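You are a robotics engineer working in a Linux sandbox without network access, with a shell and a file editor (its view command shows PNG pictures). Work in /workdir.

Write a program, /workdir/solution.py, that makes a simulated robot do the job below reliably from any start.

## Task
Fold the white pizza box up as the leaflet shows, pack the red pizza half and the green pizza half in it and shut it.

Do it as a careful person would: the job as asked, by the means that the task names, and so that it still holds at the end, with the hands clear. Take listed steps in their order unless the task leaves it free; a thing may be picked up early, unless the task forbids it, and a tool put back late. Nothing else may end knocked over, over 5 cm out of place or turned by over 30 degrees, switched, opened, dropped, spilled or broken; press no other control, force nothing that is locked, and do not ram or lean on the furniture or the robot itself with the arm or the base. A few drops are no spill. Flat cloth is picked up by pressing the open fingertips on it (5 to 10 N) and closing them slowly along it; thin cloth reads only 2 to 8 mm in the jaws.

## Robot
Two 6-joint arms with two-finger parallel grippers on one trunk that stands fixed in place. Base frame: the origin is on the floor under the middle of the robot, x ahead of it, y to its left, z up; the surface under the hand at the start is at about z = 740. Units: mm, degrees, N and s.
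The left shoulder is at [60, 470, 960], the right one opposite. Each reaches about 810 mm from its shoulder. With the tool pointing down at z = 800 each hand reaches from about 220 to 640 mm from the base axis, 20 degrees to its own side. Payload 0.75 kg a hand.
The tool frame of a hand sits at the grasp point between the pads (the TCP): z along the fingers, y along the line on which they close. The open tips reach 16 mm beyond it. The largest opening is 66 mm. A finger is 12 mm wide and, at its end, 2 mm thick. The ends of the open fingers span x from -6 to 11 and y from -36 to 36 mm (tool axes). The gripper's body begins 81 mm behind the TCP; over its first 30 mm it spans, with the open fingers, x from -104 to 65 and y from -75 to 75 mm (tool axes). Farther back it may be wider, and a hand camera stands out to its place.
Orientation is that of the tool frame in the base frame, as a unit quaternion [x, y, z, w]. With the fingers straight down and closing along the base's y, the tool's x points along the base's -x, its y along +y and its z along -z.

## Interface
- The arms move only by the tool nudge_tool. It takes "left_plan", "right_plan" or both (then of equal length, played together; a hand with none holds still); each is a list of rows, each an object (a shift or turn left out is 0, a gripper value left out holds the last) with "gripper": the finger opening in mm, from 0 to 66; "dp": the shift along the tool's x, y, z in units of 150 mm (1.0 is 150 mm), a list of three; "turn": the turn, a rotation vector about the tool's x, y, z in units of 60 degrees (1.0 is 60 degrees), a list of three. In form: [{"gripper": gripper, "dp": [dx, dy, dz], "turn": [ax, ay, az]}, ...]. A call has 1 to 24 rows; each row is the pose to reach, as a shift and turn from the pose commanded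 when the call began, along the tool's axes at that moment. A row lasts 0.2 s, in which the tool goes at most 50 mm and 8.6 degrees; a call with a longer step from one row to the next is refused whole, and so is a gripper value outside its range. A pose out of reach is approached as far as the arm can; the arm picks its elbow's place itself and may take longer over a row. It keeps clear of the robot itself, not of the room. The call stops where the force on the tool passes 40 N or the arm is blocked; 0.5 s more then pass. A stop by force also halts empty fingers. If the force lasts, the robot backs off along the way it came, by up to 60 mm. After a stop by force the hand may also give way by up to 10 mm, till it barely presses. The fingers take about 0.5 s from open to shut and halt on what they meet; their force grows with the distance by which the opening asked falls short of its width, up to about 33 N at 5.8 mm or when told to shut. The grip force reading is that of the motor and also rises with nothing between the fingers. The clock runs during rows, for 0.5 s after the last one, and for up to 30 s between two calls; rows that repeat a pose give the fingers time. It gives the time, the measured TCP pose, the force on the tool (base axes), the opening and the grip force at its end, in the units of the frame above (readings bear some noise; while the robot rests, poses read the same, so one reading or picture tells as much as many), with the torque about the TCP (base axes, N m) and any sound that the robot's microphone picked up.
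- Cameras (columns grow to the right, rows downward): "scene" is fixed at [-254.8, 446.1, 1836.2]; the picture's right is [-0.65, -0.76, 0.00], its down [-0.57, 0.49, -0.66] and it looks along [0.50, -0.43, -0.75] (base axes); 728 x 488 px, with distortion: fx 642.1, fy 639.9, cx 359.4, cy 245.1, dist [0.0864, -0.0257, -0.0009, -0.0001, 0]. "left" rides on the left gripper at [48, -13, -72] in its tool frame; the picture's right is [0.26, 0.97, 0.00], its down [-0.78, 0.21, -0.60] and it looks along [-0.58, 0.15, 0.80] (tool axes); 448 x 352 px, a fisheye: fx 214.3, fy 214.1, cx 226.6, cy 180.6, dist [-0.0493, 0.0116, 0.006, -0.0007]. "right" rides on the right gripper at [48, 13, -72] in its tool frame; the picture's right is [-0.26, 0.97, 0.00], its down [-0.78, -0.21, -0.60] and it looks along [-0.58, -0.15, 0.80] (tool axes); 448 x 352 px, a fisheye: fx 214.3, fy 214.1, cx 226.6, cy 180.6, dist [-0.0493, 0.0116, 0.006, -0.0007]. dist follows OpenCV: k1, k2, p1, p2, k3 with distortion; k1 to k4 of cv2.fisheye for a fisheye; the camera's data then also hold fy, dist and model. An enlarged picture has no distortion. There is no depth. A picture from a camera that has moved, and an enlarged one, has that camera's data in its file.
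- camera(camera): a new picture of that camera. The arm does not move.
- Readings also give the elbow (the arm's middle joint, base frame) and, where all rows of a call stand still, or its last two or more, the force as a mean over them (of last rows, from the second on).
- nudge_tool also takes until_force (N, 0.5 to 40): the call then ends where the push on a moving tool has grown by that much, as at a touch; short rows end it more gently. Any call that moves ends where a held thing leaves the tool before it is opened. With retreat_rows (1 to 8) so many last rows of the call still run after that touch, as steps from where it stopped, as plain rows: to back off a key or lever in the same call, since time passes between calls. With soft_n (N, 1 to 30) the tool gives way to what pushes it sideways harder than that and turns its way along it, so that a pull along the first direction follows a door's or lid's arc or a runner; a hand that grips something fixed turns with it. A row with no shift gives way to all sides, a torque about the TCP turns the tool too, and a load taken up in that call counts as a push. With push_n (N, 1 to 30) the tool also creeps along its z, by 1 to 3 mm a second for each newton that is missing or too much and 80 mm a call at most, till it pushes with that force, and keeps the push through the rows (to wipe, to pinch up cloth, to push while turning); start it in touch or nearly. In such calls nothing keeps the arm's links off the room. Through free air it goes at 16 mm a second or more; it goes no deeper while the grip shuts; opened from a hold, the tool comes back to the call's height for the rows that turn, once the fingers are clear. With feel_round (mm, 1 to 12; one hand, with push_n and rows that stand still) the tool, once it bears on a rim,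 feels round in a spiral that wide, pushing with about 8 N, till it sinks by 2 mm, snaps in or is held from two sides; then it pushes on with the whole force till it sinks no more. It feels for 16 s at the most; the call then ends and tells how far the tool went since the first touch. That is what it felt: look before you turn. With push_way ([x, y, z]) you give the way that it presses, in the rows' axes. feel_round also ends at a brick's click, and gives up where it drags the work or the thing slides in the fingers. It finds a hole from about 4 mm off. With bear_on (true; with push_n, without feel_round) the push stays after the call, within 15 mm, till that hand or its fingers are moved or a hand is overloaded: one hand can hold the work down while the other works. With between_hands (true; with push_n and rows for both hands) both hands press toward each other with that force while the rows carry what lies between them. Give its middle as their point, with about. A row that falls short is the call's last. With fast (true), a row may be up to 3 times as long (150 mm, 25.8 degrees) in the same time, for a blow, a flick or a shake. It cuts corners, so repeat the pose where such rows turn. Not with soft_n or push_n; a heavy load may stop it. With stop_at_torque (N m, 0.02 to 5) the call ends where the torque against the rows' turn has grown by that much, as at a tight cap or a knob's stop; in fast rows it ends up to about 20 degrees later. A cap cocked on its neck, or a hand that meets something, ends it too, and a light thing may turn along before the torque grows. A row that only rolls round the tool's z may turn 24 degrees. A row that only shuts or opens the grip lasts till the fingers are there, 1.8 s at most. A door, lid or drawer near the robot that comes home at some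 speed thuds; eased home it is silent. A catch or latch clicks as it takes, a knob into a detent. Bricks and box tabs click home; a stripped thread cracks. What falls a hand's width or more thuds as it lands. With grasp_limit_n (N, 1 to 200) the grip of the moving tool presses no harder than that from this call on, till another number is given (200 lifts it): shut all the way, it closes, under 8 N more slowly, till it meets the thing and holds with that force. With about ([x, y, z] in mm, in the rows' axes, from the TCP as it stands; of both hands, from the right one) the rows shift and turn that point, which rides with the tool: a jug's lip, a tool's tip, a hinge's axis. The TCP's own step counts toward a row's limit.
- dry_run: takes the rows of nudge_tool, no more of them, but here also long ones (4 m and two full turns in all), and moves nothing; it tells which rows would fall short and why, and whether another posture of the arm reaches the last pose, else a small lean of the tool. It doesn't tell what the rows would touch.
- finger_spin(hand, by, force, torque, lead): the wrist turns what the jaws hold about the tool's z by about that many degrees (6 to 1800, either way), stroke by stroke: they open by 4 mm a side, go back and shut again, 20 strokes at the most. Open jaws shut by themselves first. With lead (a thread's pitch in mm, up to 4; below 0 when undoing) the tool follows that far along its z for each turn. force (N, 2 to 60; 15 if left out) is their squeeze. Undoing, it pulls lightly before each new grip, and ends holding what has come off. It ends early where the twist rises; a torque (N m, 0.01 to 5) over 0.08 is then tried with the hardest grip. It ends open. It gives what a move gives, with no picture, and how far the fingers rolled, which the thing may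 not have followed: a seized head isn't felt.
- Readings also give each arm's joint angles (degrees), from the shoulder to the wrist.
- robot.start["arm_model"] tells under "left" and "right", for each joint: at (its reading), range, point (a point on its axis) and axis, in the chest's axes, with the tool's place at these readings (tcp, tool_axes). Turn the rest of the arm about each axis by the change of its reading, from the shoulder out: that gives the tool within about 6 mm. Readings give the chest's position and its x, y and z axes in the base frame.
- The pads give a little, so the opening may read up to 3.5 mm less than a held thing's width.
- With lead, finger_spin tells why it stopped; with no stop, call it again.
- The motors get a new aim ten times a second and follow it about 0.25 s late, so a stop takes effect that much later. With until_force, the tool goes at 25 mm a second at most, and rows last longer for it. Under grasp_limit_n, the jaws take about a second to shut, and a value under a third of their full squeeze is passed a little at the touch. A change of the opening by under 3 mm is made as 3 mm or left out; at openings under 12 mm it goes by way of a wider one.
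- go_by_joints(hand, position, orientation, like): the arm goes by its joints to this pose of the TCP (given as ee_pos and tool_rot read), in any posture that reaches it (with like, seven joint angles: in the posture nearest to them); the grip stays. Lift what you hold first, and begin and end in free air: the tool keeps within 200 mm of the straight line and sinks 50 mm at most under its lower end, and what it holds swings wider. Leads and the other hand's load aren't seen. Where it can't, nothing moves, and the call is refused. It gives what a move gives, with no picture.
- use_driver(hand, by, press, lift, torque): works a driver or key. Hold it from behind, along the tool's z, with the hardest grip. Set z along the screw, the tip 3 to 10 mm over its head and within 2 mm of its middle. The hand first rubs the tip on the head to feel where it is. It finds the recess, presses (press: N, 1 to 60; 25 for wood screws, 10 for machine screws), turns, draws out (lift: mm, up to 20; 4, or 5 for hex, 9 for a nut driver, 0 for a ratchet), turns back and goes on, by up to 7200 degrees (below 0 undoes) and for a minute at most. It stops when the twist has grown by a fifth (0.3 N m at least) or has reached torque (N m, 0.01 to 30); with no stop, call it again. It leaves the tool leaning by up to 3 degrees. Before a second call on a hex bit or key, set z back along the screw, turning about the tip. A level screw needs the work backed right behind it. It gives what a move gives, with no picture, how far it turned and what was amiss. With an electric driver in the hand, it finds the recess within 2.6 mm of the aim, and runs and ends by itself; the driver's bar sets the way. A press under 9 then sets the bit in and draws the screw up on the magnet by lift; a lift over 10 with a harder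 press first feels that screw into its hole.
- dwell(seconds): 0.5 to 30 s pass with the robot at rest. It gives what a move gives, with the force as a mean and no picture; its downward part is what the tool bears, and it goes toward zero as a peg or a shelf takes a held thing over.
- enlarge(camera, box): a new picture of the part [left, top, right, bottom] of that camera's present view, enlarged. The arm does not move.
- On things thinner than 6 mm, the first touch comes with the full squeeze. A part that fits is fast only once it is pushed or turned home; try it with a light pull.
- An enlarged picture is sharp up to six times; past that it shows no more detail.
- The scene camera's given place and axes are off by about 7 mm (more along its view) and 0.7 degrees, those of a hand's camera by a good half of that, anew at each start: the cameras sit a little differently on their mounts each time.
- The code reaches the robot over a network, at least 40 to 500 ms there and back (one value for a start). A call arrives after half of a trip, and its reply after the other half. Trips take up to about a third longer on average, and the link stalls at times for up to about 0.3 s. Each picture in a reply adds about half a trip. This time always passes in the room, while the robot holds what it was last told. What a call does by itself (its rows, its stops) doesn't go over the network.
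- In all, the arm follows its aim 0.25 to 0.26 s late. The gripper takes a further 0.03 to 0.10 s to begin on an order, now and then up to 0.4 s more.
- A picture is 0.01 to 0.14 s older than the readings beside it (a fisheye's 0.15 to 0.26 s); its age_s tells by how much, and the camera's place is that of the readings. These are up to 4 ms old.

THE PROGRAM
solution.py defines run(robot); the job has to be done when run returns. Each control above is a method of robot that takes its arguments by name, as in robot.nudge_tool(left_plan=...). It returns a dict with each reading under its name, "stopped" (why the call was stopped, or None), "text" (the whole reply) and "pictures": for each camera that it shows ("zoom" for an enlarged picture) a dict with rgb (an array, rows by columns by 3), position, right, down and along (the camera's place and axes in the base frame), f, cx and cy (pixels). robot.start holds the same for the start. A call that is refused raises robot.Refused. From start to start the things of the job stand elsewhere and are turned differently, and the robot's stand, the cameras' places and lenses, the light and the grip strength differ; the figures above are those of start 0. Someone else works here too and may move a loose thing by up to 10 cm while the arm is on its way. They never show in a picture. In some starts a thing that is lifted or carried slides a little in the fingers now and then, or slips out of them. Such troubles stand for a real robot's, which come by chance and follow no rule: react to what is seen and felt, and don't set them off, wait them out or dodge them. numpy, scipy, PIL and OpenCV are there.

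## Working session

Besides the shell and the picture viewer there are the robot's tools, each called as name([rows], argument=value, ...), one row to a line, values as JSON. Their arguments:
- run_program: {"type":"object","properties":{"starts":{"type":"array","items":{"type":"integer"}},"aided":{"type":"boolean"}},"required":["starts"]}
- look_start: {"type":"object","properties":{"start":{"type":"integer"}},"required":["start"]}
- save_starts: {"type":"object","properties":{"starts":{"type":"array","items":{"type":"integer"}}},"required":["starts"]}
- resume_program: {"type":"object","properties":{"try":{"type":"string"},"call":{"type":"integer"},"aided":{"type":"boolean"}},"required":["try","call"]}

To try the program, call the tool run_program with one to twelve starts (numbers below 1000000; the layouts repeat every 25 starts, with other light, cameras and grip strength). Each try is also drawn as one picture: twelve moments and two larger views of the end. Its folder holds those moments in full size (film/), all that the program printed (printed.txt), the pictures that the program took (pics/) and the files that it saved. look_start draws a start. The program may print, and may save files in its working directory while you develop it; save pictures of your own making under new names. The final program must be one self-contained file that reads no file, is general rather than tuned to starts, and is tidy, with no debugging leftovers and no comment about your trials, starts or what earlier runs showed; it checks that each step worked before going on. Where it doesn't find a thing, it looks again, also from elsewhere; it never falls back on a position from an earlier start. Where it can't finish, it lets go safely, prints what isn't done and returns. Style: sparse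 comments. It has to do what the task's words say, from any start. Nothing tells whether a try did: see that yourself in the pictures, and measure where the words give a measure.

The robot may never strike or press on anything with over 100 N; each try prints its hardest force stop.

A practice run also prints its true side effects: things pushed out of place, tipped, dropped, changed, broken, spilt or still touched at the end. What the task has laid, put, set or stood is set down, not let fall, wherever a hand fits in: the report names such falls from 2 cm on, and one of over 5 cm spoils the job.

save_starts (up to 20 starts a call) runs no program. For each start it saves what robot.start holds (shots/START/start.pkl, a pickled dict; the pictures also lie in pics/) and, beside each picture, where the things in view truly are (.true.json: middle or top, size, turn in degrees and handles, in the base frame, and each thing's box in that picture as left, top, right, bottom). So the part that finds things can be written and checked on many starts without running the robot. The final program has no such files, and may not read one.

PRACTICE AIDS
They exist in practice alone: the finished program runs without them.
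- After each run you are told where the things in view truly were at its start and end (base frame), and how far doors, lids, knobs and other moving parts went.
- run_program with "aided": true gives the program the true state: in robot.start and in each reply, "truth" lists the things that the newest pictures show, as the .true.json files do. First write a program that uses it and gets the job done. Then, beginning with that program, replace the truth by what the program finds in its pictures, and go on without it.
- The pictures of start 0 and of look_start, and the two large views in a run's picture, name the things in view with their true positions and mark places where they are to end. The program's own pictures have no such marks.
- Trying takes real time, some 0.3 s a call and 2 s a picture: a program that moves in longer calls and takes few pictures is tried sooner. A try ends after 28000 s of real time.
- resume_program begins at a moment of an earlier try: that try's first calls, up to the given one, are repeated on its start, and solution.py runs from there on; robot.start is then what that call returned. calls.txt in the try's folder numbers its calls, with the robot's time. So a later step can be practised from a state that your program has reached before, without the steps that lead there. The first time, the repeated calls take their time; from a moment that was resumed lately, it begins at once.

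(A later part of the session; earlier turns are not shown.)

run_program(starts=[501,502,503,506,507,508,513,500,504,512])

```text
start 501: the program ran to its end; ended at 1060 s after 685 calls; force stops 0; side effects: none; picture: runs/087_start501/film.png
truly, at the start (base frame, mm): white pizza box middle [365.0, 110.0, 741.0], turned -169.0 degrees; red pizza half middle [598.0, 112.0, 756.0], turned 86.0 degrees; white pizza box inside top [366.0, 108.0, 743.0], turned -169.0 degrees; green pizza half middle [591.0, 22.0, 756.0], turned -94.0 degrees; white pizza box right back ear middle [287.0, 0.0, 741.0], turned to 0.0 degrees (shut 90.0, open 0.0); white pizza box right lid wing middle [314.0, -86.0, 741.0], turned to 0.0 degrees (shut 90.0, open 0.0); white pizza box back wall middle [384.0, 20.0, 741.0], turned to -0.0 degrees (shut 90.0, open 0.0); white pizza box lid middle [401.0, -65.0, 741.0], turned to -0.0 degrees (shut 90.0, open 0.0); white pizza box right side middle [268.0, 90.0, 741.0], turned to -0.0 degrees (shut 90.0, open 0.0); white pizza box lid flap middle [417.0, -145.0, 741.0], turned to 0.0 degrees (shut 90.0, open 0.0); white pizza box left lid wing middle [488.0, -50.0, 741.0], turned to 0.0 degrees (shut 90.0, open 0.0); white pizza box left back ear middle [480.0, 40.0, 741.0], turned to 0.0 degrees (shut 90.0, open 0.0); white pizza box right front ear middle [250.0, 182.0, 741.0], turned to -0.0 degrees (shut 90.0, open 0.0); white pizza box inner wall middle [337.0, 250.0, 741.0], turned to 0.0 degrees (shut 90.0, open 0.0); white pizza box wall top middle [342.0, 225.0, 741.0], turned to -0.0 degrees (shut 90.0, open 0.0); white pizza box left front ear middle [444.0, 222.0, 741.0], turned to -0.0 degrees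 (shut 90.0, open 0.0)
truly, at the end (base frame, mm): white pizza box middle [328.0, 5.0, 741.0], turned 179.0 degrees; white pizza box inside top [328.0, 3.0, 743.0], turned 179.0 degrees; white pizza box wall top middle [329.0, 71.0, 786.0], turned to 91.2 degrees (shut 90.0, open 0.0); white pizza box right front ear middle [281.0, 71.0, 764.0], turned to 89.6 degrees (shut 90.0, open 0.0); white pizza box lid flap middle [329.0, 63.0, 766.0], turned to 85.8 degrees (shut 90.0, open 0.0); white pizza box lid middle [328.0, -2.0, 785.0], turned to 93.8 degrees (shut 90.0, open 0.0); white pizza box front wall middle [329.0, 74.0, 764.0], turned to 89.4 degrees (shut 90.0, open 0.0); white pizza box inner wall middle [329.0, 67.0, 764.0], turned to 87.9 degrees (shut 90.0, open 0.0); white pizza box right lid wing middle [256.0, 1.0, 768.0], turned to 90.5 degrees (shut 90.0, open 0.0); white pizza box right side middle [252.0, 6.0, 764.0], turned to 89.4 degrees (shut 90.0, open 0.0); white pizza box back wall middle [328.0, -65.0, 764.0], turned to 87.3 degrees (shut 90.0, open 0.0); white pizza box left side middle [404.0, 4.0, 764.0], turned to 91.6 degrees (shut 90.0, open 0.0); parasol canopy middle [398.0, -435.0, 760.0], turned -90.0 degrees; toy serving board middle [593.0, 55.0, 744.0], turned -94.0 degrees; parasol pole middle [543.0, -460.0, 806.0], turned -90.0 degrees; peg strip middle [543.0, -460.0, 748.0], turned 90.0 degrees
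truly, parts that move: white pizza box right back ear turns from 90 (shut) to 0 (open) degrees: 0 at the start, -68 to 156.3 on the way, 89.4 at the end; white pizza box right lid wing turns from 90 (shut) to 0 (open) degrees: 0 at the start, 0 to 156.8 on the way, 90.5 at the end; white pizza box back wall turns from 90 (shut) to 0 (open) degrees: -0 at the start, -0.6 to 90.6 on the way, 87.3 at the end; white pizza box lid turns from 90 (shut) to 0 (open) degrees: -0 at the start, -0.1 to 93.8 on the way, 93.8 at the end; white pizza box right side turns from 90 (shut) to 0 (open) degrees: -0 at the start, -0 to 157.5 on the way, 89.4 at the end; white pizza box lid flap turns from 90 (shut) to 0 (open) degrees: 0 at the start, 0 to 101.9 on the way, 85.8 at the end; white pizza box left lid wing turns from 90 (shut) to 0 (open) degrees: 0 at the start, 0 to 157.6 on the way, 93 at the end; white pizza box left back ear turns from 90 (shut) to 0 (open) degrees: 0 at the start, -74.8 to 155.3 on the way, 89.5 at the end
The box is folded, packed and shut.

start 502: the program ran to its end; ended at 1052 s after 632 calls; force stops 0; side effects: none; picture: runs/087_start502/film.png
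truly, at the start (base frame, mm): white pizza box middle [411.0, 93.0, 741.0], turned 173.0 degrees; red pizza half middle [598.0, -167.0, 756.0], turned -90.0 degrees; white pizza box inside top [411.0, 91.0, 743.0], turned 173.0 degrees; green pizza half middle [597.0, -77.0, 756.0], turned 90.0 degrees; white pizza box right side middle [313.0, 105.0, 741.0], turned to -0.0 degrees (shut 90.0, open 0.0); white pizza box right front ear middle [325.0, 199.0, 741.0], turned to -0.0 degrees (shut 90.0, open 0.0); white pizza box right back ear middle [302.0, 15.0, 741.0], turned to 0.0 degrees (shut 90.0, open 0.0); white pizza box front wall middle [423.0, 184.0, 741.0], turned to -0.0 degrees (shut 90.0, open 0.0); white pizza box back wall middle [400.0, 2.0, 741.0], turned to -0.0 degrees (shut 90.0, open 0.0); white pizza box wall top middle [426.0, 209.0, 741.0], turned to -0.0 degrees (shut 90.0, open 0.0); white pizza box inner wall middle [429.0, 235.0, 741.0], turned to -0.0 degrees (shut 90.0, open 0.0); white pizza box left side middle [510.0, 80.0, 741.0], turned to -0.0 degrees (shut 90.0, open 0.0); white pizza box lid flap middle [378.0, -165.0, 741.0], turned to 0.0 degrees (shut 90.0, open 0.0); white pizza box right lid wing middle [300.0, -76.0, 741.0], turned to 0.0 degrees (shut 90.0, open 0.0); white pizza box lid middle [389.0, -84.0, 741.0], turned to -0.0 degrees (shut 90.0, open 0.0); white pizza box left front ear middle [521.0, 174.0, 741.0], turned to -0.0 degrees (shut 90.0, open 0.0)
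truly, at the end (base frame, mm): white pizza box middle [337.0, 14.0, 741.0], turned 179.0 degrees; white pizza box inside top [337.0, 12.0, 743.0], turned 179.0 degrees; white pizza box wall top middle [338.0, 80.0, 787.0], turned to 88.7 degrees (shut 90.0, open 0.0); white pizza box lid flap middle [338.0, 71.0, 772.0], turned to 87.9 degrees (shut 90.0, open 0.0); white pizza box lid middle [337.0, 6.0, 788.0], turned to 91.3 degrees (shut 90.0, open 0.0); white pizza box right front ear middle [290.0, 80.0, 764.0], turned to 89.6 degrees (shut 90.0, open 0.0); white pizza box front wall middle [338.0, 83.0, 764.0], turned to 89.3 degrees (shut 90.0, open 0.0); white pizza box right lid wing middle [266.0, 10.0, 772.0], turned to 94.0 degrees (shut 90.0, open 0.0); white pizza box right side middle [260.0, 15.0, 764.0], turned to 89.2 degrees (shut 90.0, open 0.0); white pizza box right back ear middle [285.0, -52.0, 764.0], turned to 89.3 degrees (shut 90.0, open 0.0); white pizza box back wall middle [336.0, -57.0, 764.0], turned to 87.0 degrees (shut 90.0, open 0.0); white pizza box left side middle [413.0, 13.0, 764.0], turned to 91.5 degrees (shut 90.0, open 0.0); toy serving board middle [598.0, -113.0, 744.0], turned 90.0 degrees; parasol canopy middle [398.0, -485.0, 760.0], turned -90.0 degrees
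truly, parts that move: white pizza box right side turns from 90 (shut) to 0 (open) degrees: -0 at the start, -0 to 157.8 on the way, 89.2 at the end; white pizza box right front ear turns from 90 (shut) to 0 (open) degrees: -0 at the start, -69.4 to 156.2 on the way, 89.6 at the end; white pizza box right back ear turns from 90 (shut) to 0 (open) degrees: 0 at the start, -69.4 to 154.5 on the way, 89.3 at the end; white pizza box front wall turns from 90 (shut) to 0 (open) degrees: -0 at the start, -0 to 90.4 on the way, 89.3 at the end; white pizza box back wall turns from 90 (shut) to 0 (open) degrees: -0 at the start, -0.6 to 90.6 on the way, 87 at the end; white pizza box wall top turns from 90 (shut) to 0 (open) degrees: -0 at the start, -0 to 98.6 on the way, 88.7 at the end; white pizza box inner wall turns from 90 (shut) to 0 (open) degrees: -0 at the start, -0 to 109.3 on the way, 90.4 at the end; white pizza box left side turns from 90 (shut) to 0 (open) degrees: -0 at the start, -0 to 159.7 on the way, 91.5 at the end
The box is folded, packed and shut.

start 503: the program ran to its end; ended at 1114 s after 688 calls; force stops 0; side effects: none; picture: runs/087_start503/film.png
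truly, at the start (base frame, mm): white pizza box middle [410.0, -54.0, 741.0], turned -148.0 degrees; red pizza half middle [601.0, 150.0, 756.0], turned 96.0 degrees; white pizza box inside top [411.0, -56.0, 743.0], turned -148.0 degrees; green pizza half middle [610.0, 60.0, 756.0], turned -84.0 degrees; white pizza box right back ear middle [374.0, -184.0, 741.0], turned to 0.0 degrees (shut 90.0, open 0.0); white pizza box back wall middle [459.0, -132.0, 741.0], turned to -0.0 degrees (shut 90.0, open 0.0); white pizza box right side middle [326.0, -106.0, 741.0], turned to -0.0 degrees (shut 90.0, open 0.0); white pizza box right lid wing middle [430.0, -255.0, 741.0], turned to 0.0 degrees (shut 90.0, open 0.0); white pizza box lid middle [504.0, -206.0, 741.0], turned to -0.0 degrees (shut 90.0, open 0.0); white pizza box right front ear middle [277.0, -26.0, 741.0], turned to -0.0 degrees (shut 90.0, open 0.0); white pizza box left back ear middle [542.0, -80.0, 741.0], turned to 0.0 degrees (shut 90.0, open 0.0); white pizza box lid flap middle [547.0, -276.0, 741.0], turned to 0.0 degrees (shut 90.0, open 0.0); white pizza box front wall middle [362.0, 24.0, 741.0], turned to -0.0 degrees (shut 90.0, open 0.0); white pizza box left lid wing middle [581.0, -162.0, 741.0], turned to 0.0 degrees (shut 90.0, open 0.0); white pizza box left side middle [495.0, -2.0, 741.0], turned to -0.0 degrees (shut 90.0, open 0.0); white pizza box wall top middle [349.0, 46.0, 741.0], turned to -0.0 degrees (shut 90.0, open 0.0)
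truly, at the end (base frame, mm): white pizza box middle [330.0, 11.0, 741.0], turned -180.0 degrees; white pizza box inside top [330.0, 9.0, 743.0], turned -180.0 degrees; white pizza box wall top middle [330.0, 77.0, 787.0], turned to 88.5 degrees (shut 90.0, open 0.0); white pizza box right front ear middle [282.0, 77.0, 764.0], turned to 89.6 degrees (shut 90.0, open 0.0); white pizza box lid flap middle [330.0, 69.0, 768.0], turned to 86.9 degrees (shut 90.0, open 0.0); white pizza box lid middle [330.0, 4.0, 786.0], turned to 92.7 degrees (shut 90.0, open 0.0); white pizza box front wall middle [330.0, 80.0, 764.0], turned to 89.3 degrees (shut 90.0, open 0.0); white pizza box inner wall middle [330.0, 73.0, 764.0], turned to 90.6 degrees (shut 90.0, open 0.0); white pizza box right lid wing middle [259.0, 7.0, 769.0], turned to 92.0 degrees (shut 90.0, open 0.0); white pizza box right side middle [254.0, 11.0, 764.0], turned to 89.2 degrees (shut 90.0, open 0.0); white pizza box right back ear middle [279.0, -55.0, 764.0], turned to 89.4 degrees (shut 90.0, open 0.0); white pizza box back wall middle [330.0, -59.0, 764.0], turned to 87.6 degrees (shut 90.0, open 0.0); white pizza box left side middle [406.0, 11.0, 764.0], turned to 91.5 degrees (shut 90.0, open 0.0); parasol canopy middle [398.0, -435.0, 760.0], turned -90.0 degrees; toy serving board middle [606.0, 90.0, 744.0], turned -83.0 degrees; parasol pole middle [543.0, -460.0, 806.0], turned -90.0 degrees
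truly, parts that move: white pizza box right back ear turns from 90 (shut) to 0 (open) degrees: 0 at the start, -67.8 to 153.9 on the way, 89.4 at the end; white pizza box back wall turns from 90 (shut) to 0 (open) degrees: -0 at the start, -0.6 to 90.6 on the way, 87.6 at the end; white pizza box right side turns from 90 (shut) to 0 (open) degrees: -0 at the start, -0 to 157.4 on the way, 89.2 at the end; white pizza box right lid wing turns from 90 (shut) to 0 (open) degrees: 0 at the start, 0 to 156.2 on the way, 92 at the end; white pizza box lid turns from 90 (shut) to 0 (open) degrees: -0 at the start, -0.2 to 92.7 on the way, 92.7 at the end; white pizza box right front ear turns from 90 (shut) to 0 (open) degrees: -0 at the start, -67.8 to 158.1 on the way, 89.6 at the end; white pizza box left back ear turns from 90 (shut) to 0 (open) degrees: 0 at the start, -75.4 to 154.7 on the way, 89.5 at the end; white pizza box lid flap turns from 90 (shut) to 0 (open) degrees: 0 at the start, 0 to 113.8 on the way, 86.9 at the end
The box is folded, packed and shut.

start 506: the program ran to its end; ended at 1098 s after 627 calls; force stops 0; side effects: none; picture: runs/087_start506/film.png
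truly, at the start (base frame, mm): white pizza box middle [389.0, -39.0, 741.0], turned -163.0 degrees; red pizza half middle [612.0, -187.0, 756.0], turned -83.0 degrees; white pizza box inside top [389.0, -41.0, 743.0], turned -163.0 degrees; green pizza half middle [601.0, -98.0, 756.0], turned 97.0 degrees; white pizza box inner wall middle [347.0, 98.0, 741.0], turned to 0.0 degrees (shut 90.0, open 0.0); white pizza box wall top middle [355.0, 74.0, 741.0], turned to -0.0 degrees (shut 90.0, open 0.0); white pizza box front wall middle [362.0, 49.0, 741.0], turned to -0.0 degrees (shut 90.0, open 0.0); white pizza box right lid wing middle [356.0, -238.0, 741.0], turned to 0.0 degrees (shut 90.0, open 0.0); white pizza box right back ear middle [320.0, -155.0, 741.0], turned to 0.0 degrees (shut 90.0, open 0.0); white pizza box lid middle [440.0, -210.0, 741.0], turned to -0.0 degrees (shut 90.0, open 0.0); white pizza box right front ear middle [267.0, 23.0, 741.0], turned to -0.0 degrees (shut 90.0, open 0.0); white pizza box left front ear middle [456.0, 80.0, 741.0], turned to -0.0 degrees (shut 90.0, open 0.0); white pizza box back wall middle [415.0, -127.0, 741.0], turned to -0.0 degrees (shut 90.0, open 0.0); white pizza box lid flap middle [464.0, -288.0, 741.0], turned to 0.0 degrees (shut 90.0, open 0.0); white pizza box right side middle [294.0, -68.0, 741.0], turned to -0.0 degrees (shut 90.0, open 0.0); white pizza box left lid wing middle [526.0, -187.0, 741.0], turned to 0.0 degrees (shut 90.0, open 0.0)
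truly, at the end (base frame, mm): white pizza box middle [335.0, 14.0, 741.0], turned -179.0 degrees; white pizza box inside top [335.0, 12.0, 743.0], turned -179.0 degrees; white pizza box wall top middle [334.0, 80.0, 787.0], turned to 88.7 degrees (shut 90.0, open 0.0); white pizza box lid flap middle [335.0, 72.0, 770.0], turned to 87.1 degrees (shut 90.0, open 0.0); white pizza box right front ear middle [286.0, 79.0, 764.0], turned to 89.6 degrees (shut 90.0, open 0.0); white pizza box lid middle [335.0, 7.0, 787.0], turned to 92.3 degrees (shut 90.0, open 0.0); white pizza box front wall middle [334.0, 83.0, 764.0], turned to 89.3 degrees (shut 90.0, open 0.0); white pizza box inner wall middle [334.0, 76.0, 764.0], turned to 90.4 degrees (shut 90.0, open 0.0); white pizza box right lid wing middle [264.0, 9.0, 770.0], turned to 94.0 degrees (shut 90.0, open 0.0); white pizza box right side middle [258.0, 13.0, 764.0], turned to 89.1 degrees (shut 90.0, open 0.0); white pizza box right back ear middle [284.0, -52.0, 764.0], turned to 89.3 degrees (shut 90.0, open 0.0); white pizza box back wall middle [336.0, -56.0, 764.0], turned to 87.2 degrees (shut 90.0, open 0.0); white pizza box left side middle [411.0, 15.0, 764.0], turned to 91.5 degrees (shut 90.0, open 0.0); toy serving board middle [605.0, -131.0, 744.0], turned 97.0 degrees; parasol canopy middle [398.0, -535.0, 760.0], turned -90.0 degrees
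truly, parts that move: white pizza box inner wall turns from 90 (shut) to 0 (open) degrees: 0 at the start, 0 to 109.4 on the way, 90.4 at the end; white pizza box wall top turns from 90 (shut) to 0 (open) degrees: -0 at the start, -0 to 98.8 on the way, 88.7 at the end; white pizza box front wall turns from 90 (shut) to 0 (open) degrees: -0 at the start, -0 to 90.6 on the way, 89.3 at the end; white pizza box right lid wing turns from 90 (shut) to 0 (open) degrees: 0 at the start, 0 to 159.3 on the way, 94 at the end; white pizza box right back ear turns from 90 (shut) to 0 (open) degrees: 0 at the start, -68 to 155.8 on the way, 89.3 at the end; white pizza box lid turns from 90 (shut) to 0 (open) degrees: -0 at the start, -0.1 to 92.3 on the way, 92.3 at the end; white pizza box right front ear turns from 90 (shut) to 0 (open) degrees: -0 at the start, -68.1 to 156.3 on the way, 89.6 at the end; white pizza box left front ear turns from 90 (shut) to 0 (open) degrees: -0 at the start, -75.4 to 155.9 on the way, 89.6 at the end
The box is folded, packed and shut.

start 507: the program ran to its end; ended at 1171 s after 650 calls; force stops 0; side effects: none; picture: runs/087_start507/film.png
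truly, at the start (base frame, mm): white pizza box middle [391.0, 15.0, 741.0], turned 175.0 degrees; red pizza half middle [580.0, -145.0, 756.0], turned -87.0 degrees; white pizza box inside top [391.0, 14.0, 743.0], turned 175.0 degrees; green pizza half middle [576.0, -55.0, 756.0], turned 93.0 degrees; white pizza box right front ear middle [300.0, 117.0, 741.0], turned to -0.0 degrees (shut 90.0, open 0.0); white pizza box front wall middle [398.0, 107.0, 741.0], turned to -0.0 degrees (shut 90.0, open 0.0); white pizza box wall top middle [400.0, 133.0, 741.0], turned to -0.0 degrees (shut 90.0, open 0.0); white pizza box inner wall middle [402.0, 158.0, 741.0], turned to -0.0 degrees (shut 90.0, open 0.0); white pizza box right side middle [292.0, 23.0, 741.0], turned to -0.0 degrees (shut 90.0, open 0.0); white pizza box right lid wing middle [288.0, -158.0, 741.0], turned to 0.0 degrees (shut 90.0, open 0.0); white pizza box left front ear middle [497.0, 101.0, 741.0], turned to -0.0 degrees (shut 90.0, open 0.0); white pizza box lid middle [376.0, -162.0, 741.0], turned to -0.0 degrees (shut 90.0, open 0.0); white pizza box right back ear middle [285.0, -67.0, 741.0], turned to 0.0 degrees (shut 90.0, open 0.0); white pizza box left side middle [490.0, 7.0, 741.0], turned to -0.0 degrees (shut 90.0, open 0.0); white pizza box lid flap middle [370.0, -244.0, 741.0], turned to 0.0 degrees (shut 90.0, open 0.0); white pizza box back wall middle [383.0, -76.0, 741.0], turned to -0.0 degrees (shut 90.0, open 0.0)
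truly, at the end (base frame, mm): white pizza box middle [325.0, 10.0, 741.0], turned 179.0 degrees; white pizza box inside top [325.0, 8.0, 743.0], turned 179.0 degrees; white pizza box wall top middle [326.0, 76.0, 787.0], turned to 88.9 degrees (shut 90.0, open 0.0); white pizza box lid flap middle [326.0, 68.0, 770.0], turned to 87.4 degrees (shut 90.0, open 0.0); white pizza box right front ear middle [278.0, 77.0, 764.0], turned to 89.6 degrees (shut 90.0, open 0.0); white pizza box lid middle [325.0, 3.0, 787.0], turned to 92.0 degrees (shut 90.0, open 0.0); white pizza box front wall middle [326.0, 80.0, 764.0], turned to 89.3 degrees (shut 90.0, open 0.0); white pizza box inner wall middle [326.0, 72.0, 764.0], turned to 90.2 degrees (shut 90.0, open 0.0); white pizza box right lid wing middle [254.0, 7.0, 771.0], turned to 93.9 degrees (shut 90.0, open 0.0); white pizza box right side middle [248.0, 11.0, 764.0], turned to 89.1 degrees (shut 90.0, open 0.0); white pizza box right back ear middle [272.0, -55.0, 764.0], turned to 89.3 degrees (shut 90.0, open 0.0); white pizza box back wall middle [324.0, -60.0, 764.0], turned to 87.1 degrees (shut 90.0, open 0.0); white pizza box left side middle [401.0, 9.0, 764.0], turned to 91.6 degrees (shut 90.0, open 0.0); toy serving board middle [576.0, -88.0, 744.0], turned 92.0 degrees; parasol canopy middle [398.0, -535.0, 760.0], turned -90.0 degrees
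truly, parts that move: white pizza box right front ear turns from 90 (shut) to 0 (open) degrees: -0 at the start, -65.2 to 158.9 on the way, 89.6 at the end; white pizza box front wall turns from 90 (shut) to 0 (open) degrees: -0 at the start, -0 to 90.2 on the way, 89.3 at the end; white pizza box wall top turns from 90 (shut) to 0 (open) degrees: -0 at the start, -0 to 98.2 on the way, 88.9 at the end; white pizza box inner wall turns from 90 (shut) to 0 (open) degrees: -0 at the start, -0 to 109.3 on the way, 90.2 at the end; white pizza box right side turns from 90 (shut) to 0 (open) degrees: -0 at the start, -0 to 156.6 on the way, 89.1 at the end; white pizza box right lid wing turns from 90 (shut) to 0 (open) degrees: 0 at the start, 0 to 158.6 on the way, 93.9 at the end; white pizza box left front ear turns from 90 (shut) to 0 (open) degrees: -0 at the start, -76.1 to 155.8 on the way, 89.6 at the end; white pizza box lid turns from 90 (shut) to 0 (open) degrees: -0 at the start, -0.1 to 92 on the way, 92 at the end
front: the edge did not come up
The box is folded, packed and shut.

start 508: the program ran to its end; ended at 1057 s after 641 calls; force stops 0; side effects: none; picture: runs/087_start508/film.png
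truly, at the start (base frame, mm): white pizza box middle [348.0, -19.0, 741.0], turned -161.0 degrees; red pizza half middle [603.0, -25.0, 756.0], turned 90.0 degrees; white pizza box inside top [348.0, -20.0, 743.0], turned -161.0 degrees; green pizza half middle [603.0, -115.0, 756.0], turned -90.0 degrees; white pizza box lid flap middle [434.0, -264.0, 741.0], turned to 0.0 degrees (shut 90.0, open 0.0); white pizza box left front ear middle [410.0, 103.0, 741.0], turned to -0.0 degrees (shut 90.0, open 0.0); white pizza box lid middle [407.0, -187.0, 741.0], turned to -0.0 degrees (shut 90.0, open 0.0); white pizza box inner wall middle [300.0, 116.0, 741.0], turned to 0.0 degrees (shut 90.0, open 0.0); white pizza box right lid wing middle [324.0, -219.0, 741.0], turned to 0.0 degrees (shut 90.0, open 0.0); white pizza box wall top middle [309.0, 92.0, 741.0], turned to -0.0 degrees (shut 90.0, open 0.0); white pizza box front wall middle [317.0, 68.0, 741.0], turned to -0.0 degrees (shut 90.0, open 0.0); white pizza box left lid wing middle [491.0, -160.0, 741.0], turned to 0.0 degrees (shut 90.0, open 0.0); white pizza box left side middle [441.0, 14.0, 741.0], turned to -0.0 degrees (shut 90.0, open 0.0); white pizza box back wall middle [378.0, -105.0, 741.0], turned to -0.0 degrees (shut 90.0, open 0.0); white pizza box right back ear middle [284.0, -137.0, 741.0], turned to 0.0 degrees (shut 90.0, open 0.0); white pizza box left back ear middle [471.0, -72.0, 741.0], turned to 0.0 degrees (shut 90.0, open 0.0)
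truly, at the end (base frame, mm): white pizza box middle [328.0, 9.0, 741.0], turned 179.0 degrees; white pizza box inside top [328.0, 7.0, 743.0], turned 179.0 degrees; white pizza box wall top middle [329.0, 75.0, 787.0], turned to 89.3 degrees (shut 90.0, open 0.0); white pizza box lid flap middle [329.0, 67.0, 770.0], turned to 87.4 degrees (shut 90.0, open 0.0); white pizza box right front ear middle [281.0, 76.0, 764.0], turned to 89.6 degrees (shut 90.0, open 0.0); white pizza box lid middle [327.0, 2.0, 787.0], turned to 92.0 degrees (shut 90.0, open 0.0); white pizza box front wall middle [329.0, 78.0, 764.0], turned to 89.3 degrees (shut 90.0, open 0.0); white pizza box inner wall middle [329.0, 71.0, 764.0], turned to 89.8 degrees (shut 90.0, open 0.0); white pizza box right lid wing middle [256.0, 7.0, 771.0], turned to 92.6 degrees (shut 90.0, open 0.0); white pizza box right side middle [251.0, 11.0, 764.0], turned to 89.2 degrees (shut 90.0, open 0.0); white pizza box right back ear middle [275.0, -56.0, 764.0], turned to 89.3 degrees (shut 90.0, open 0.0); white pizza box back wall middle [326.0, -61.0, 764.0], turned to 87.1 degrees (shut 90.0, open 0.0); white pizza box left side middle [403.0, 7.0, 764.0], turned to 91.6 degrees (shut 90.0, open 0.0); toy serving board middle [599.0, -62.0, 744.0], turned -90.0 degrees; parasol canopy middle [398.0, -535.0, 760.0], turned -90.0 degrees
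truly, parts that move: white pizza box lid flap turns from 90 (shut) to 0 (open) degrees: 0 at the start, 0 to 106.1 on the way, 87.4 at the end; white pizza box left front ear turns from 90 (shut) to 0 (open) degrees: -0 at the start, -73.8 to 154.5 on the way, 89.6 at the end; white pizza box lid turns from 90 (shut) to 0 (open) degrees: -0 at the start, -0.1 to 92 on the way, 92 at the end; white pizza box inner wall turns from 90 (shut) to 0 (open) degrees: 0 at the start, 0 to 109.2 on the way, 89.8 at the end; white pizza box right lid wing turns from 90 (shut) to 0 (open) degrees: 0 at the start, 0 to 156.9 on the way, 92.6 at the end; white pizza box wall top turns from 90 (shut) to 0 (open) degrees: -0 at the start, -0 to 98.2 on the way, 89.3 at the end; white pizza box front wall turns from 90 (shut) to 0 (open) degrees: -0 at the start, -0 to 89.9 on the way, 89.3 at the end; white pizza box left lid wing turns from 90 (shut) to 0 (open) degrees: 0 at the start, 0 to 151.8 on the way, 88.8 at the end
The box is folded, packed and shut.

start 513: the program ran to its end; ended at 1112 s after 668 calls; force stops 0; side effects: none; picture: runs/087_start513/film.png
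truly, at the start (base frame, mm): white pizza box middle [321.0, -16.0, 741.0], turned 158.0 degrees; red pizza half middle [575.0, 176.0, 756.0], turned 86.0 degrees; white pizza box inside top [320.0, -18.0, 743.0], turned 158.0 degrees; green pizza half middle [567.0, 86.0, 756.0], turned -94.0 degrees; white pizza box inner wall middle [374.0, 117.0, 741.0], turned to 0.0 degrees (shut 90.0, open 0.0); white pizza box wall top middle [364.0, 93.0, 741.0], turned to -0.0 degrees (shut 90.0, open 0.0); white pizza box right front ear middle [264.0, 108.0, 741.0], turned to -0.0 degrees (shut 90.0, open 0.0); white pizza box front wall middle [355.0, 69.0, 741.0], turned to -0.0 degrees (shut 90.0, open 0.0); white pizza box back wall middle [287.0, -102.0, 741.0], turned to -0.0 degrees (shut 90.0, open 0.0); white pizza box left front ear middle [448.0, 35.0, 741.0], turned to -0.0 degrees (shut 90.0, open 0.0); white pizza box lid middle [255.0, -182.0, 741.0], turned to -0.0 degrees (shut 90.0, open 0.0); white pizza box right back ear middle [195.0, -64.0, 741.0], turned to 0.0 degrees (shut 90.0, open 0.0); white pizza box right lid wing middle [171.0, -152.0, 741.0], turned to 0.0 degrees (shut 90.0, open 0.0); white pizza box left back ear middle [379.0, -138.0, 741.0], turned to 0.0 degrees (shut 90.0, open 0.0); toy serving board middle [571.0, 131.0, 744.0], turned -94.0 degrees; white pizza box right side middle [229.0, 20.0, 741.0], turned to -0.0 degrees (shut 90.0, open 0.0)
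truly, at the end (base frame, mm): white pizza box middle [333.0, 10.0, 741.0], turned 180.0 degrees; white pizza box inside top [333.0, 9.0, 743.0], turned 180.0 degrees; white pizza box wall top middle [334.0, 76.0, 787.0], turned to 89.5 degrees (shut 90.0, open 0.0); white pizza box lid flap middle [334.0, 68.0, 770.0], turned to 87.1 degrees (shut 90.0, open 0.0); white pizza box lid middle [333.0, 3.0, 787.0], turned to 92.3 degrees (shut 90.0, open 0.0); white pizza box front wall middle [334.0, 80.0, 764.0], turned to 89.3 degrees (shut 90.0, open 0.0); white pizza box inner wall middle [334.0, 73.0, 764.0], turned to 89.6 degrees (shut 90.0, open 0.0); white pizza box right lid wing middle [261.0, 7.0, 770.0], turned to 88.3 degrees (shut 90.0, open 0.0); white pizza box right side middle [257.0, 11.0, 764.0], turned to 89.8 degrees (shut 90.0, open 0.0); white pizza box back wall middle [333.0, -60.0, 764.0], turned to 87.1 degrees (shut 90.0, open 0.0); white pizza box left side middle [409.0, 10.0, 764.0], turned to 91.6 degrees (shut 90.0, open 0.0); toy serving board middle [572.0, 123.0, 744.0], turned -95.0 degrees; parasol canopy middle [398.0, -435.0, 760.0], turned -90.0 degrees; parasol pole middle [543.0, -460.0, 806.0], turned -90.0 degrees; peg strip middle [543.0, -460.0, 748.0], turned 90.0 degrees
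truly, parts that move: white pizza box inner wall turns from 90 (shut) to 0 (open) degrees: 0 at the start, 0 to 109.3 on the way, 89.6 at the end; white pizza box wall top turns from 90 (shut) to 0 (open) degrees: -0 at the start, -0 to 99 on the way, 89.5 at the end; white pizza box right front ear turns from 90 (shut) to 0 (open) degrees: -0 at the start, -66.6 to 158.4 on the way, 89.6 at the end; white pizza box front wall turns from 90 (shut) to 0 (open) degrees: -0 at the start, -0 to 90.7 on the way, 89.3 at the end; white pizza box back wall turns from 90 (shut) to 0 (open) degrees: -0 at the start, -0.6 to 90.6 on the way, 87.1 at the end; white pizza box left front ear turns from 90 (shut) to 0 (open) degrees: -0 at the start, -74.5 to 155 on the way, 89.6 at the end; white pizza box lid turns from 90 (shut) to 0 (open) degrees: -0 at the start, -0 to 92.3 on the way, 92.3 at the end; white pizza box right back ear turns from 90 (shut) to 0 (open) degrees: 0 at the start, -66.5 to 153.9 on the way, 89.4 at the end
The box is folded, packed and shut.

start 500: the program ran to its end; ended at 1975 s after 1056 calls; force stops 0; side effects: none; picture: runs/087_start500/film.png
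truly, at the start (base frame, mm): white pizza box middle [352.0, 75.0, 741.0], turned 160.0 degrees; red pizza half middle [593.0, -29.0, 756.0], turned 91.0 degrees; white pizza box inside top [351.0, 73.0, 743.0], turned 160.0 degrees; green pizza half middle [594.0, -119.0, 756.0], turned -89.0 degrees; white pizza box right front ear middle [292.0, 197.0, 741.0], turned to -0.0 degrees (shut 90.0, open 0.0); white pizza box right side middle [259.0, 109.0, 741.0], turned to -0.0 degrees (shut 90.0, open 0.0); white pizza box front wall middle [384.0, 160.0, 741.0], turned to -0.0 degrees (shut 90.0, open 0.0); white pizza box wall top middle [393.0, 185.0, 741.0], turned to -0.0 degrees (shut 90.0, open 0.0); white pizza box inner wall middle [402.0, 209.0, 741.0], turned to 0.0 degrees (shut 90.0, open 0.0); white pizza box right back ear middle [227.0, 24.0, 741.0], turned to 0.0 degrees (shut 90.0, open 0.0); white pizza box back wall middle [320.0, -11.0, 741.0], turned to -0.0 degrees (shut 90.0, open 0.0); white pizza box left front ear middle [478.0, 128.0, 741.0], turned to -0.0 degrees (shut 90.0, open 0.0); white pizza box left side middle [445.0, 40.0, 741.0], turned to -0.0 degrees (shut 90.0, open 0.0); white pizza box left back ear middle [413.0, -45.0, 741.0], turned to 0.0 degrees (shut 90.0, open 0.0); parasol canopy middle [398.0, -435.0, 760.0], turned -90.0 degrees; white pizza box right lid wing middle [205.0, -64.0, 741.0], turned to 0.0 degrees (shut 90.0, open 0.0)
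truly, at the end (base frame, mm): white pizza box middle [333.0, 15.0, 741.0], turned -180.0 degrees; red pizza half middle [371.0, 2.0, 751.0], turned -173.0 degrees; white pizza box inside top [333.0, 13.0, 743.0], turned -180.0 degrees; green pizza half middle [286.0, 1.0, 751.0], turned -2.0 degrees; white pizza box lid flap middle [334.0, -114.0, 902.0], turned to 84.1 degrees (shut 90.0, open 0.0); white pizza box lid middle [334.0, -107.0, 835.0], turned to 21.9 degrees (shut 90.0, open 0.0); white pizza box right lid wing middle [261.0, -93.0, 843.0], turned to 88.1 degrees (shut 90.0, open 0.0); white pizza box left lid wing middle [411.0, -93.0, 843.0], turned to 73.0 degrees (shut 90.0, open 0.0); white pizza box wall top middle [333.0, 81.0, 787.0], turned to 83.4 degrees (shut 90.0, open 0.0); white pizza box front wall middle [333.0, 84.0, 764.0], turned to 89.4 degrees (shut 90.0, open 0.0); white pizza box inner wall middle [333.0, 77.0, 765.0], turned to 95.6 degrees (shut 90.0, open 0.0); white pizza box right front ear middle [284.0, 81.0, 764.0], turned to 89.6 degrees (shut 90.0, open 0.0); white pizza box back wall middle [334.0, -70.0, 758.0], turned to 47.3 degrees (shut 90.0, open 0.0); white pizza box right back ear middle [282.0, -50.0, 764.0], turned to 92.3 degrees (shut 90.0, open 0.0); white pizza box left back ear middle [385.0, -51.0, 764.0], turned to 89.5 degrees (shut 90.0, open 0.0); white pizza box right side middle [256.0, 15.0, 764.0], turned to 89.1 degrees (shut 90.0, open 0.0)
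truly, parts that move: white pizza box right front ear turns from 90 (shut) to 0 (open) degrees: -0 at the start, -63.7 to 156.5 on the way, 89.6 at the end; white pizza box right side turns from 90 (shut) to 0 (open) degrees: -0 at the start, -0 to 156.1 on the way, 89.1 at the end; white pizza box front wall turns from 90 (shut) to 0 (open) degrees: -0 at the start, -0 to 90.7 on the way, 89.4 at the end; white pizza box wall top turns from 90 (shut) to 0 (open) degrees: -0 at the start, -0 to 98 on the way, 83.4 at the end; white pizza box inner wall turns from 90 (shut) to 0 (open) degrees: 0 at the start, 0 to 109.3 on the way, 95.6 at the end; white pizza box right back ear turns from 90 (shut) to 0 (open) degrees: 0 at the start, -63.7 to 157.5 on the way, 92.3 at the end; white pizza box back wall turns from 90 (shut) to 0 (open) degrees: -0 at the start, -0.6 to 91.3 on the way, 47.3 at the end; white pizza box left front ear turns from 90 (shut) to 0 (open) degrees: -0 at the start, -73.7 to 153.1 on the way, 89.6 at the end
Giving up: the step "lid" keeps failing.
Not done: shutting the box.

start 504: the program ran to its end; ended at 1263 s after 651 calls; force stops 0; side effects: none; picture: runs/087_start504/film.png
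truly, at the start (base frame, mm): white pizza box middle [381.0, -68.0, 741.0], turned 173.0 degrees; red pizza half middle [605.0, 40.0, 756.0], turned 95.0 degrees; white pizza box inside top [381.0, -70.0, 743.0], turned 173.0 degrees; green pizza half middle [613.0, -50.0, 756.0], turned -85.0 degrees; white pizza box back wall middle [370.0, -159.0, 741.0], turned to -0.0 degrees (shut 90.0, open 0.0); white pizza box lid middle [359.0, -245.0, 741.0], turned to -0.0 degrees (shut 90.0, open 0.0); white pizza box left back ear middle [468.0, -171.0, 741.0], turned to 0.0 degrees (shut 90.0, open 0.0); white pizza box left lid wing middle [447.0, -259.0, 741.0], turned to 0.0 degrees (shut 90.0, open 0.0); white pizza box right back ear middle [272.0, -146.0, 741.0], turned to 0.0 degrees (shut 90.0, open 0.0); white pizza box right lid wing middle [270.0, -237.0, 741.0], turned to 0.0 degrees (shut 90.0, open 0.0); white pizza box left side middle [479.0, -81.0, 741.0], turned to -0.0 degrees (shut 90.0, open 0.0); white pizza box lid flap middle [349.0, -326.0, 741.0], turned to 0.0 degrees (shut 90.0, open 0.0); white pizza box inner wall middle [399.0, 74.0, 741.0], turned to 0.0 degrees (shut 90.0, open 0.0); white pizza box right side middle [283.0, -56.0, 741.0], turned to -0.0 degrees (shut 90.0, open 0.0); white pizza box wall top middle [396.0, 49.0, 741.0], turned to -0.0 degrees (shut 90.0, open 0.0); white pizza box right front ear middle [295.0, 38.0, 741.0], turned to -0.0 degrees (shut 90.0, open 0.0)
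truly, at the end (base frame, mm): white pizza box middle [339.0, 8.0, 741.0], turned 179.0 degrees; white pizza box inside top [339.0, 6.0, 743.0], turned 179.0 degrees; white pizza box wall top middle [340.0, 74.0, 787.0], turned to 89.0 degrees (shut 90.0, open 0.0); white pizza box lid flap middle [340.0, 65.0, 771.0], turned to 87.5 degrees (shut 90.0, open 0.0); white pizza box right front ear middle [292.0, 74.0, 764.0], turned to 89.6 degrees (shut 90.0, open 0.0); white pizza box lid middle [339.0, 0.0, 788.0], turned to 91.9 degrees (shut 90.0, open 0.0); white pizza box front wall middle [340.0, 77.0, 764.0], turned to 89.3 degrees (shut 90.0, open 0.0); white pizza box inner wall middle [340.0, 70.0, 764.0], turned to 90.1 degrees (shut 90.0, open 0.0); white pizza box right lid wing middle [268.0, 4.0, 771.0], turned to 93.9 degrees (shut 90.0, open 0.0); white pizza box right side middle [262.0, 8.0, 764.0], turned to 89.1 degrees (shut 90.0, open 0.0); white pizza box right back ear middle [287.0, -58.0, 764.0], turned to 89.3 degrees (shut 90.0, open 0.0); white pizza box back wall middle [338.0, -63.0, 764.0], turned to 87.1 degrees (shut 90.0, open 0.0); white pizza box left side middle [415.0, 7.0, 764.0], turned to 91.6 degrees (shut 90.0, open 0.0); toy serving board middle [601.0, -12.0, 744.0], turned -81.0 degrees; parasol canopy middle [398.0, -535.0, 760.0], turned -90.0 degrees
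truly, parts that move: white pizza box back wall turns from 90 (shut) to 0 (open) degrees: -0 at the start, -0.6 to 90.6 on the way, 87.1 at the end; white pizza box lid turns from 90 (shut) to 0 (open) degrees: -0 at the start, -0.2 to 91.9 on the way, 91.9 at the end; white pizza box left back ear turns from 90 (shut) to 0 (open) degrees: 0 at the start, -73.7 to 155.1 on the way, 89.5 at the end; white pizza box left lid wing turns from 90 (shut) to 0 (open) degrees: 0 at the start, 0 to 153.2 on the way, 90 at the end; white pizza box right back ear turns from 90 (shut) to 0 (open) degrees: 0 at the start, -69 to 157 on the way, 89.3 at the end; white pizza box right lid wing turns from 90 (shut) to 0 (open) degrees: 0 at the start, 0 to 158.2 on the way, 93.9 at the end; white pizza box left side turns from 90 (shut) to 0 (open) degrees: -0 at the start, -0 to 159.2 on the way, 91.6 at the end; white pizza box lid flap turns from 90 (shut) to 0 (open) degrees: 0 at the start, 0 to 111.8 on the way, 87.5 at the end
The box is folded, packed and shut.

start 512: the program ran to its end; ended at 1212 s after 652 calls; force stops 0; side effects: none; picture: runs/087_start512/film.png
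truly, at the start (base frame, mm): white pizza box middle [371.0, -109.0, 741.0], turned 179.0 degrees; red pizza half middle [589.0, 130.0, 756.0], turned 96.0 degrees; white pizza box inside top [371.0, -110.0, 743.0], turned 179.0 degrees; green pizza half middle [597.0, 40.0, 756.0], turned -84.0 degrees; white pizza box back wall middle [369.0, -201.0, 741.0], turned to -0.0 degrees (shut 90.0, open 0.0); white pizza box inner wall middle [375.0, 34.0, 741.0], turned to 0.0 degrees (shut 90.0, open 0.0); white pizza box left back ear middle [468.0, -202.0, 741.0], turned to 0.0 degrees (shut 90.0, open 0.0); white pizza box wall top middle [374.0, 9.0, 741.0], turned to -0.0 degrees (shut 90.0, open 0.0); white pizza box lid middle [367.0, -287.0, 741.0], turned to 0.0 degrees (shut 90.0, open 0.0); white pizza box right back ear middle [270.0, -198.0, 741.0], turned to 0.0 degrees (shut 90.0, open 0.0); white pizza box left side middle [470.0, -111.0, 741.0], turned to -0.0 degrees (shut 90.0, open 0.0); white pizza box front wall middle [373.0, -17.0, 741.0], turned to -0.0 degrees (shut 90.0, open 0.0); white pizza box right front ear middle [274.0, -12.0, 741.0], turned to -0.0 degrees (shut 90.0, open 0.0); white pizza box right side middle [272.0, -106.0, 741.0], turned to -0.0 degrees (shut 90.0, open 0.0); white pizza box left lid wing middle [456.0, -292.0, 741.0], turned to 0.0 degrees (shut 90.0, open 0.0); white pizza box right lid wing middle [278.0, -288.0, 741.0], turned to 0.0 degrees (shut 90.0, open 0.0)
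truly, at the end (base frame, mm): white pizza box middle [336.0, 15.0, 741.0], turned -180.0 degrees; white pizza box inside top [336.0, 13.0, 743.0], turned -180.0 degrees; white pizza box wall top middle [335.0, 81.0, 787.0], turned to 89.3 degrees (shut 90.0, open 0.0); white pizza box lid flap middle [335.0, 72.0, 768.0], turned to 86.7 degrees (shut 90.0, open 0.0); white pizza box right front ear middle [287.0, 80.0, 764.0], turned to 89.6 degrees (shut 90.0, open 0.0); white pizza box lid middle [336.0, 7.0, 786.0], turned to 92.8 degrees (shut 90.0, open 0.0); white pizza box front wall middle [335.0, 84.0, 764.0], turned to 89.3 degrees (shut 90.0, open 0.0); white pizza box inner wall middle [335.0, 77.0, 764.0], turned to 89.8 degrees (shut 90.0, open 0.0); white pizza box right lid wing middle [263.0, 10.0, 770.0], turned to 87.7 degrees (shut 90.0, open 0.0); white pizza box right side middle [259.0, 14.0, 764.0], turned to 89.2 degrees (shut 90.0, open 0.0); white pizza box back wall middle [336.0, -56.0, 764.0], turned to 87.2 degrees (shut 90.0, open 0.0); white pizza box left side middle [412.0, 15.0, 764.0], turned to 91.6 degrees (shut 90.0, open 0.0); toy serving board middle [592.0, 73.0, 744.0], turned -83.0 degrees; parasol canopy middle [398.0, -485.0, 760.0], turned -90.0 degrees
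truly, parts that move: white pizza box back wall turns from 90 (shut) to 0 (open) degrees: -0 at the start, -0.5 to 90.6 on the way, 87.2 at the end; white pizza box inner wall turns from 90 (shut) to 0 (open) degrees: 0 at the start, 0 to 109.6 on the way, 89.8 at the end; white pizza box left back ear turns from 90 (shut) to 0 (open) degrees: 0 at the start, -73.3 to 151.8 on the way, 89.4 at the end; white pizza box wall top turns from 90 (shut) to 0 (open) degrees: -0 at the start, -0 to 98.1 on the way, 89.3 at the end; white pizza box lid turns from 90 (shut) to 0 (open) degrees: 0 at the start, -0.1 to 92.8 on the way, 92.8 at the end; white pizza box right back ear turns from 90 (shut) to 0 (open) degrees: 0 at the start, -64.7 to 154.6 on the way, 89.3 at the end; white pizza box left side turns from 90 (shut) to 0 (open) degrees: -0 at the start, -0 to 159.1 on the way, 91.6 at the end; white pizza box front wall turns from 90 (shut) to 0 (open) degrees: -0 at the start, -0 to 90.5 on the way, 89.3 at the end
The box is folded, packed and shut.
```

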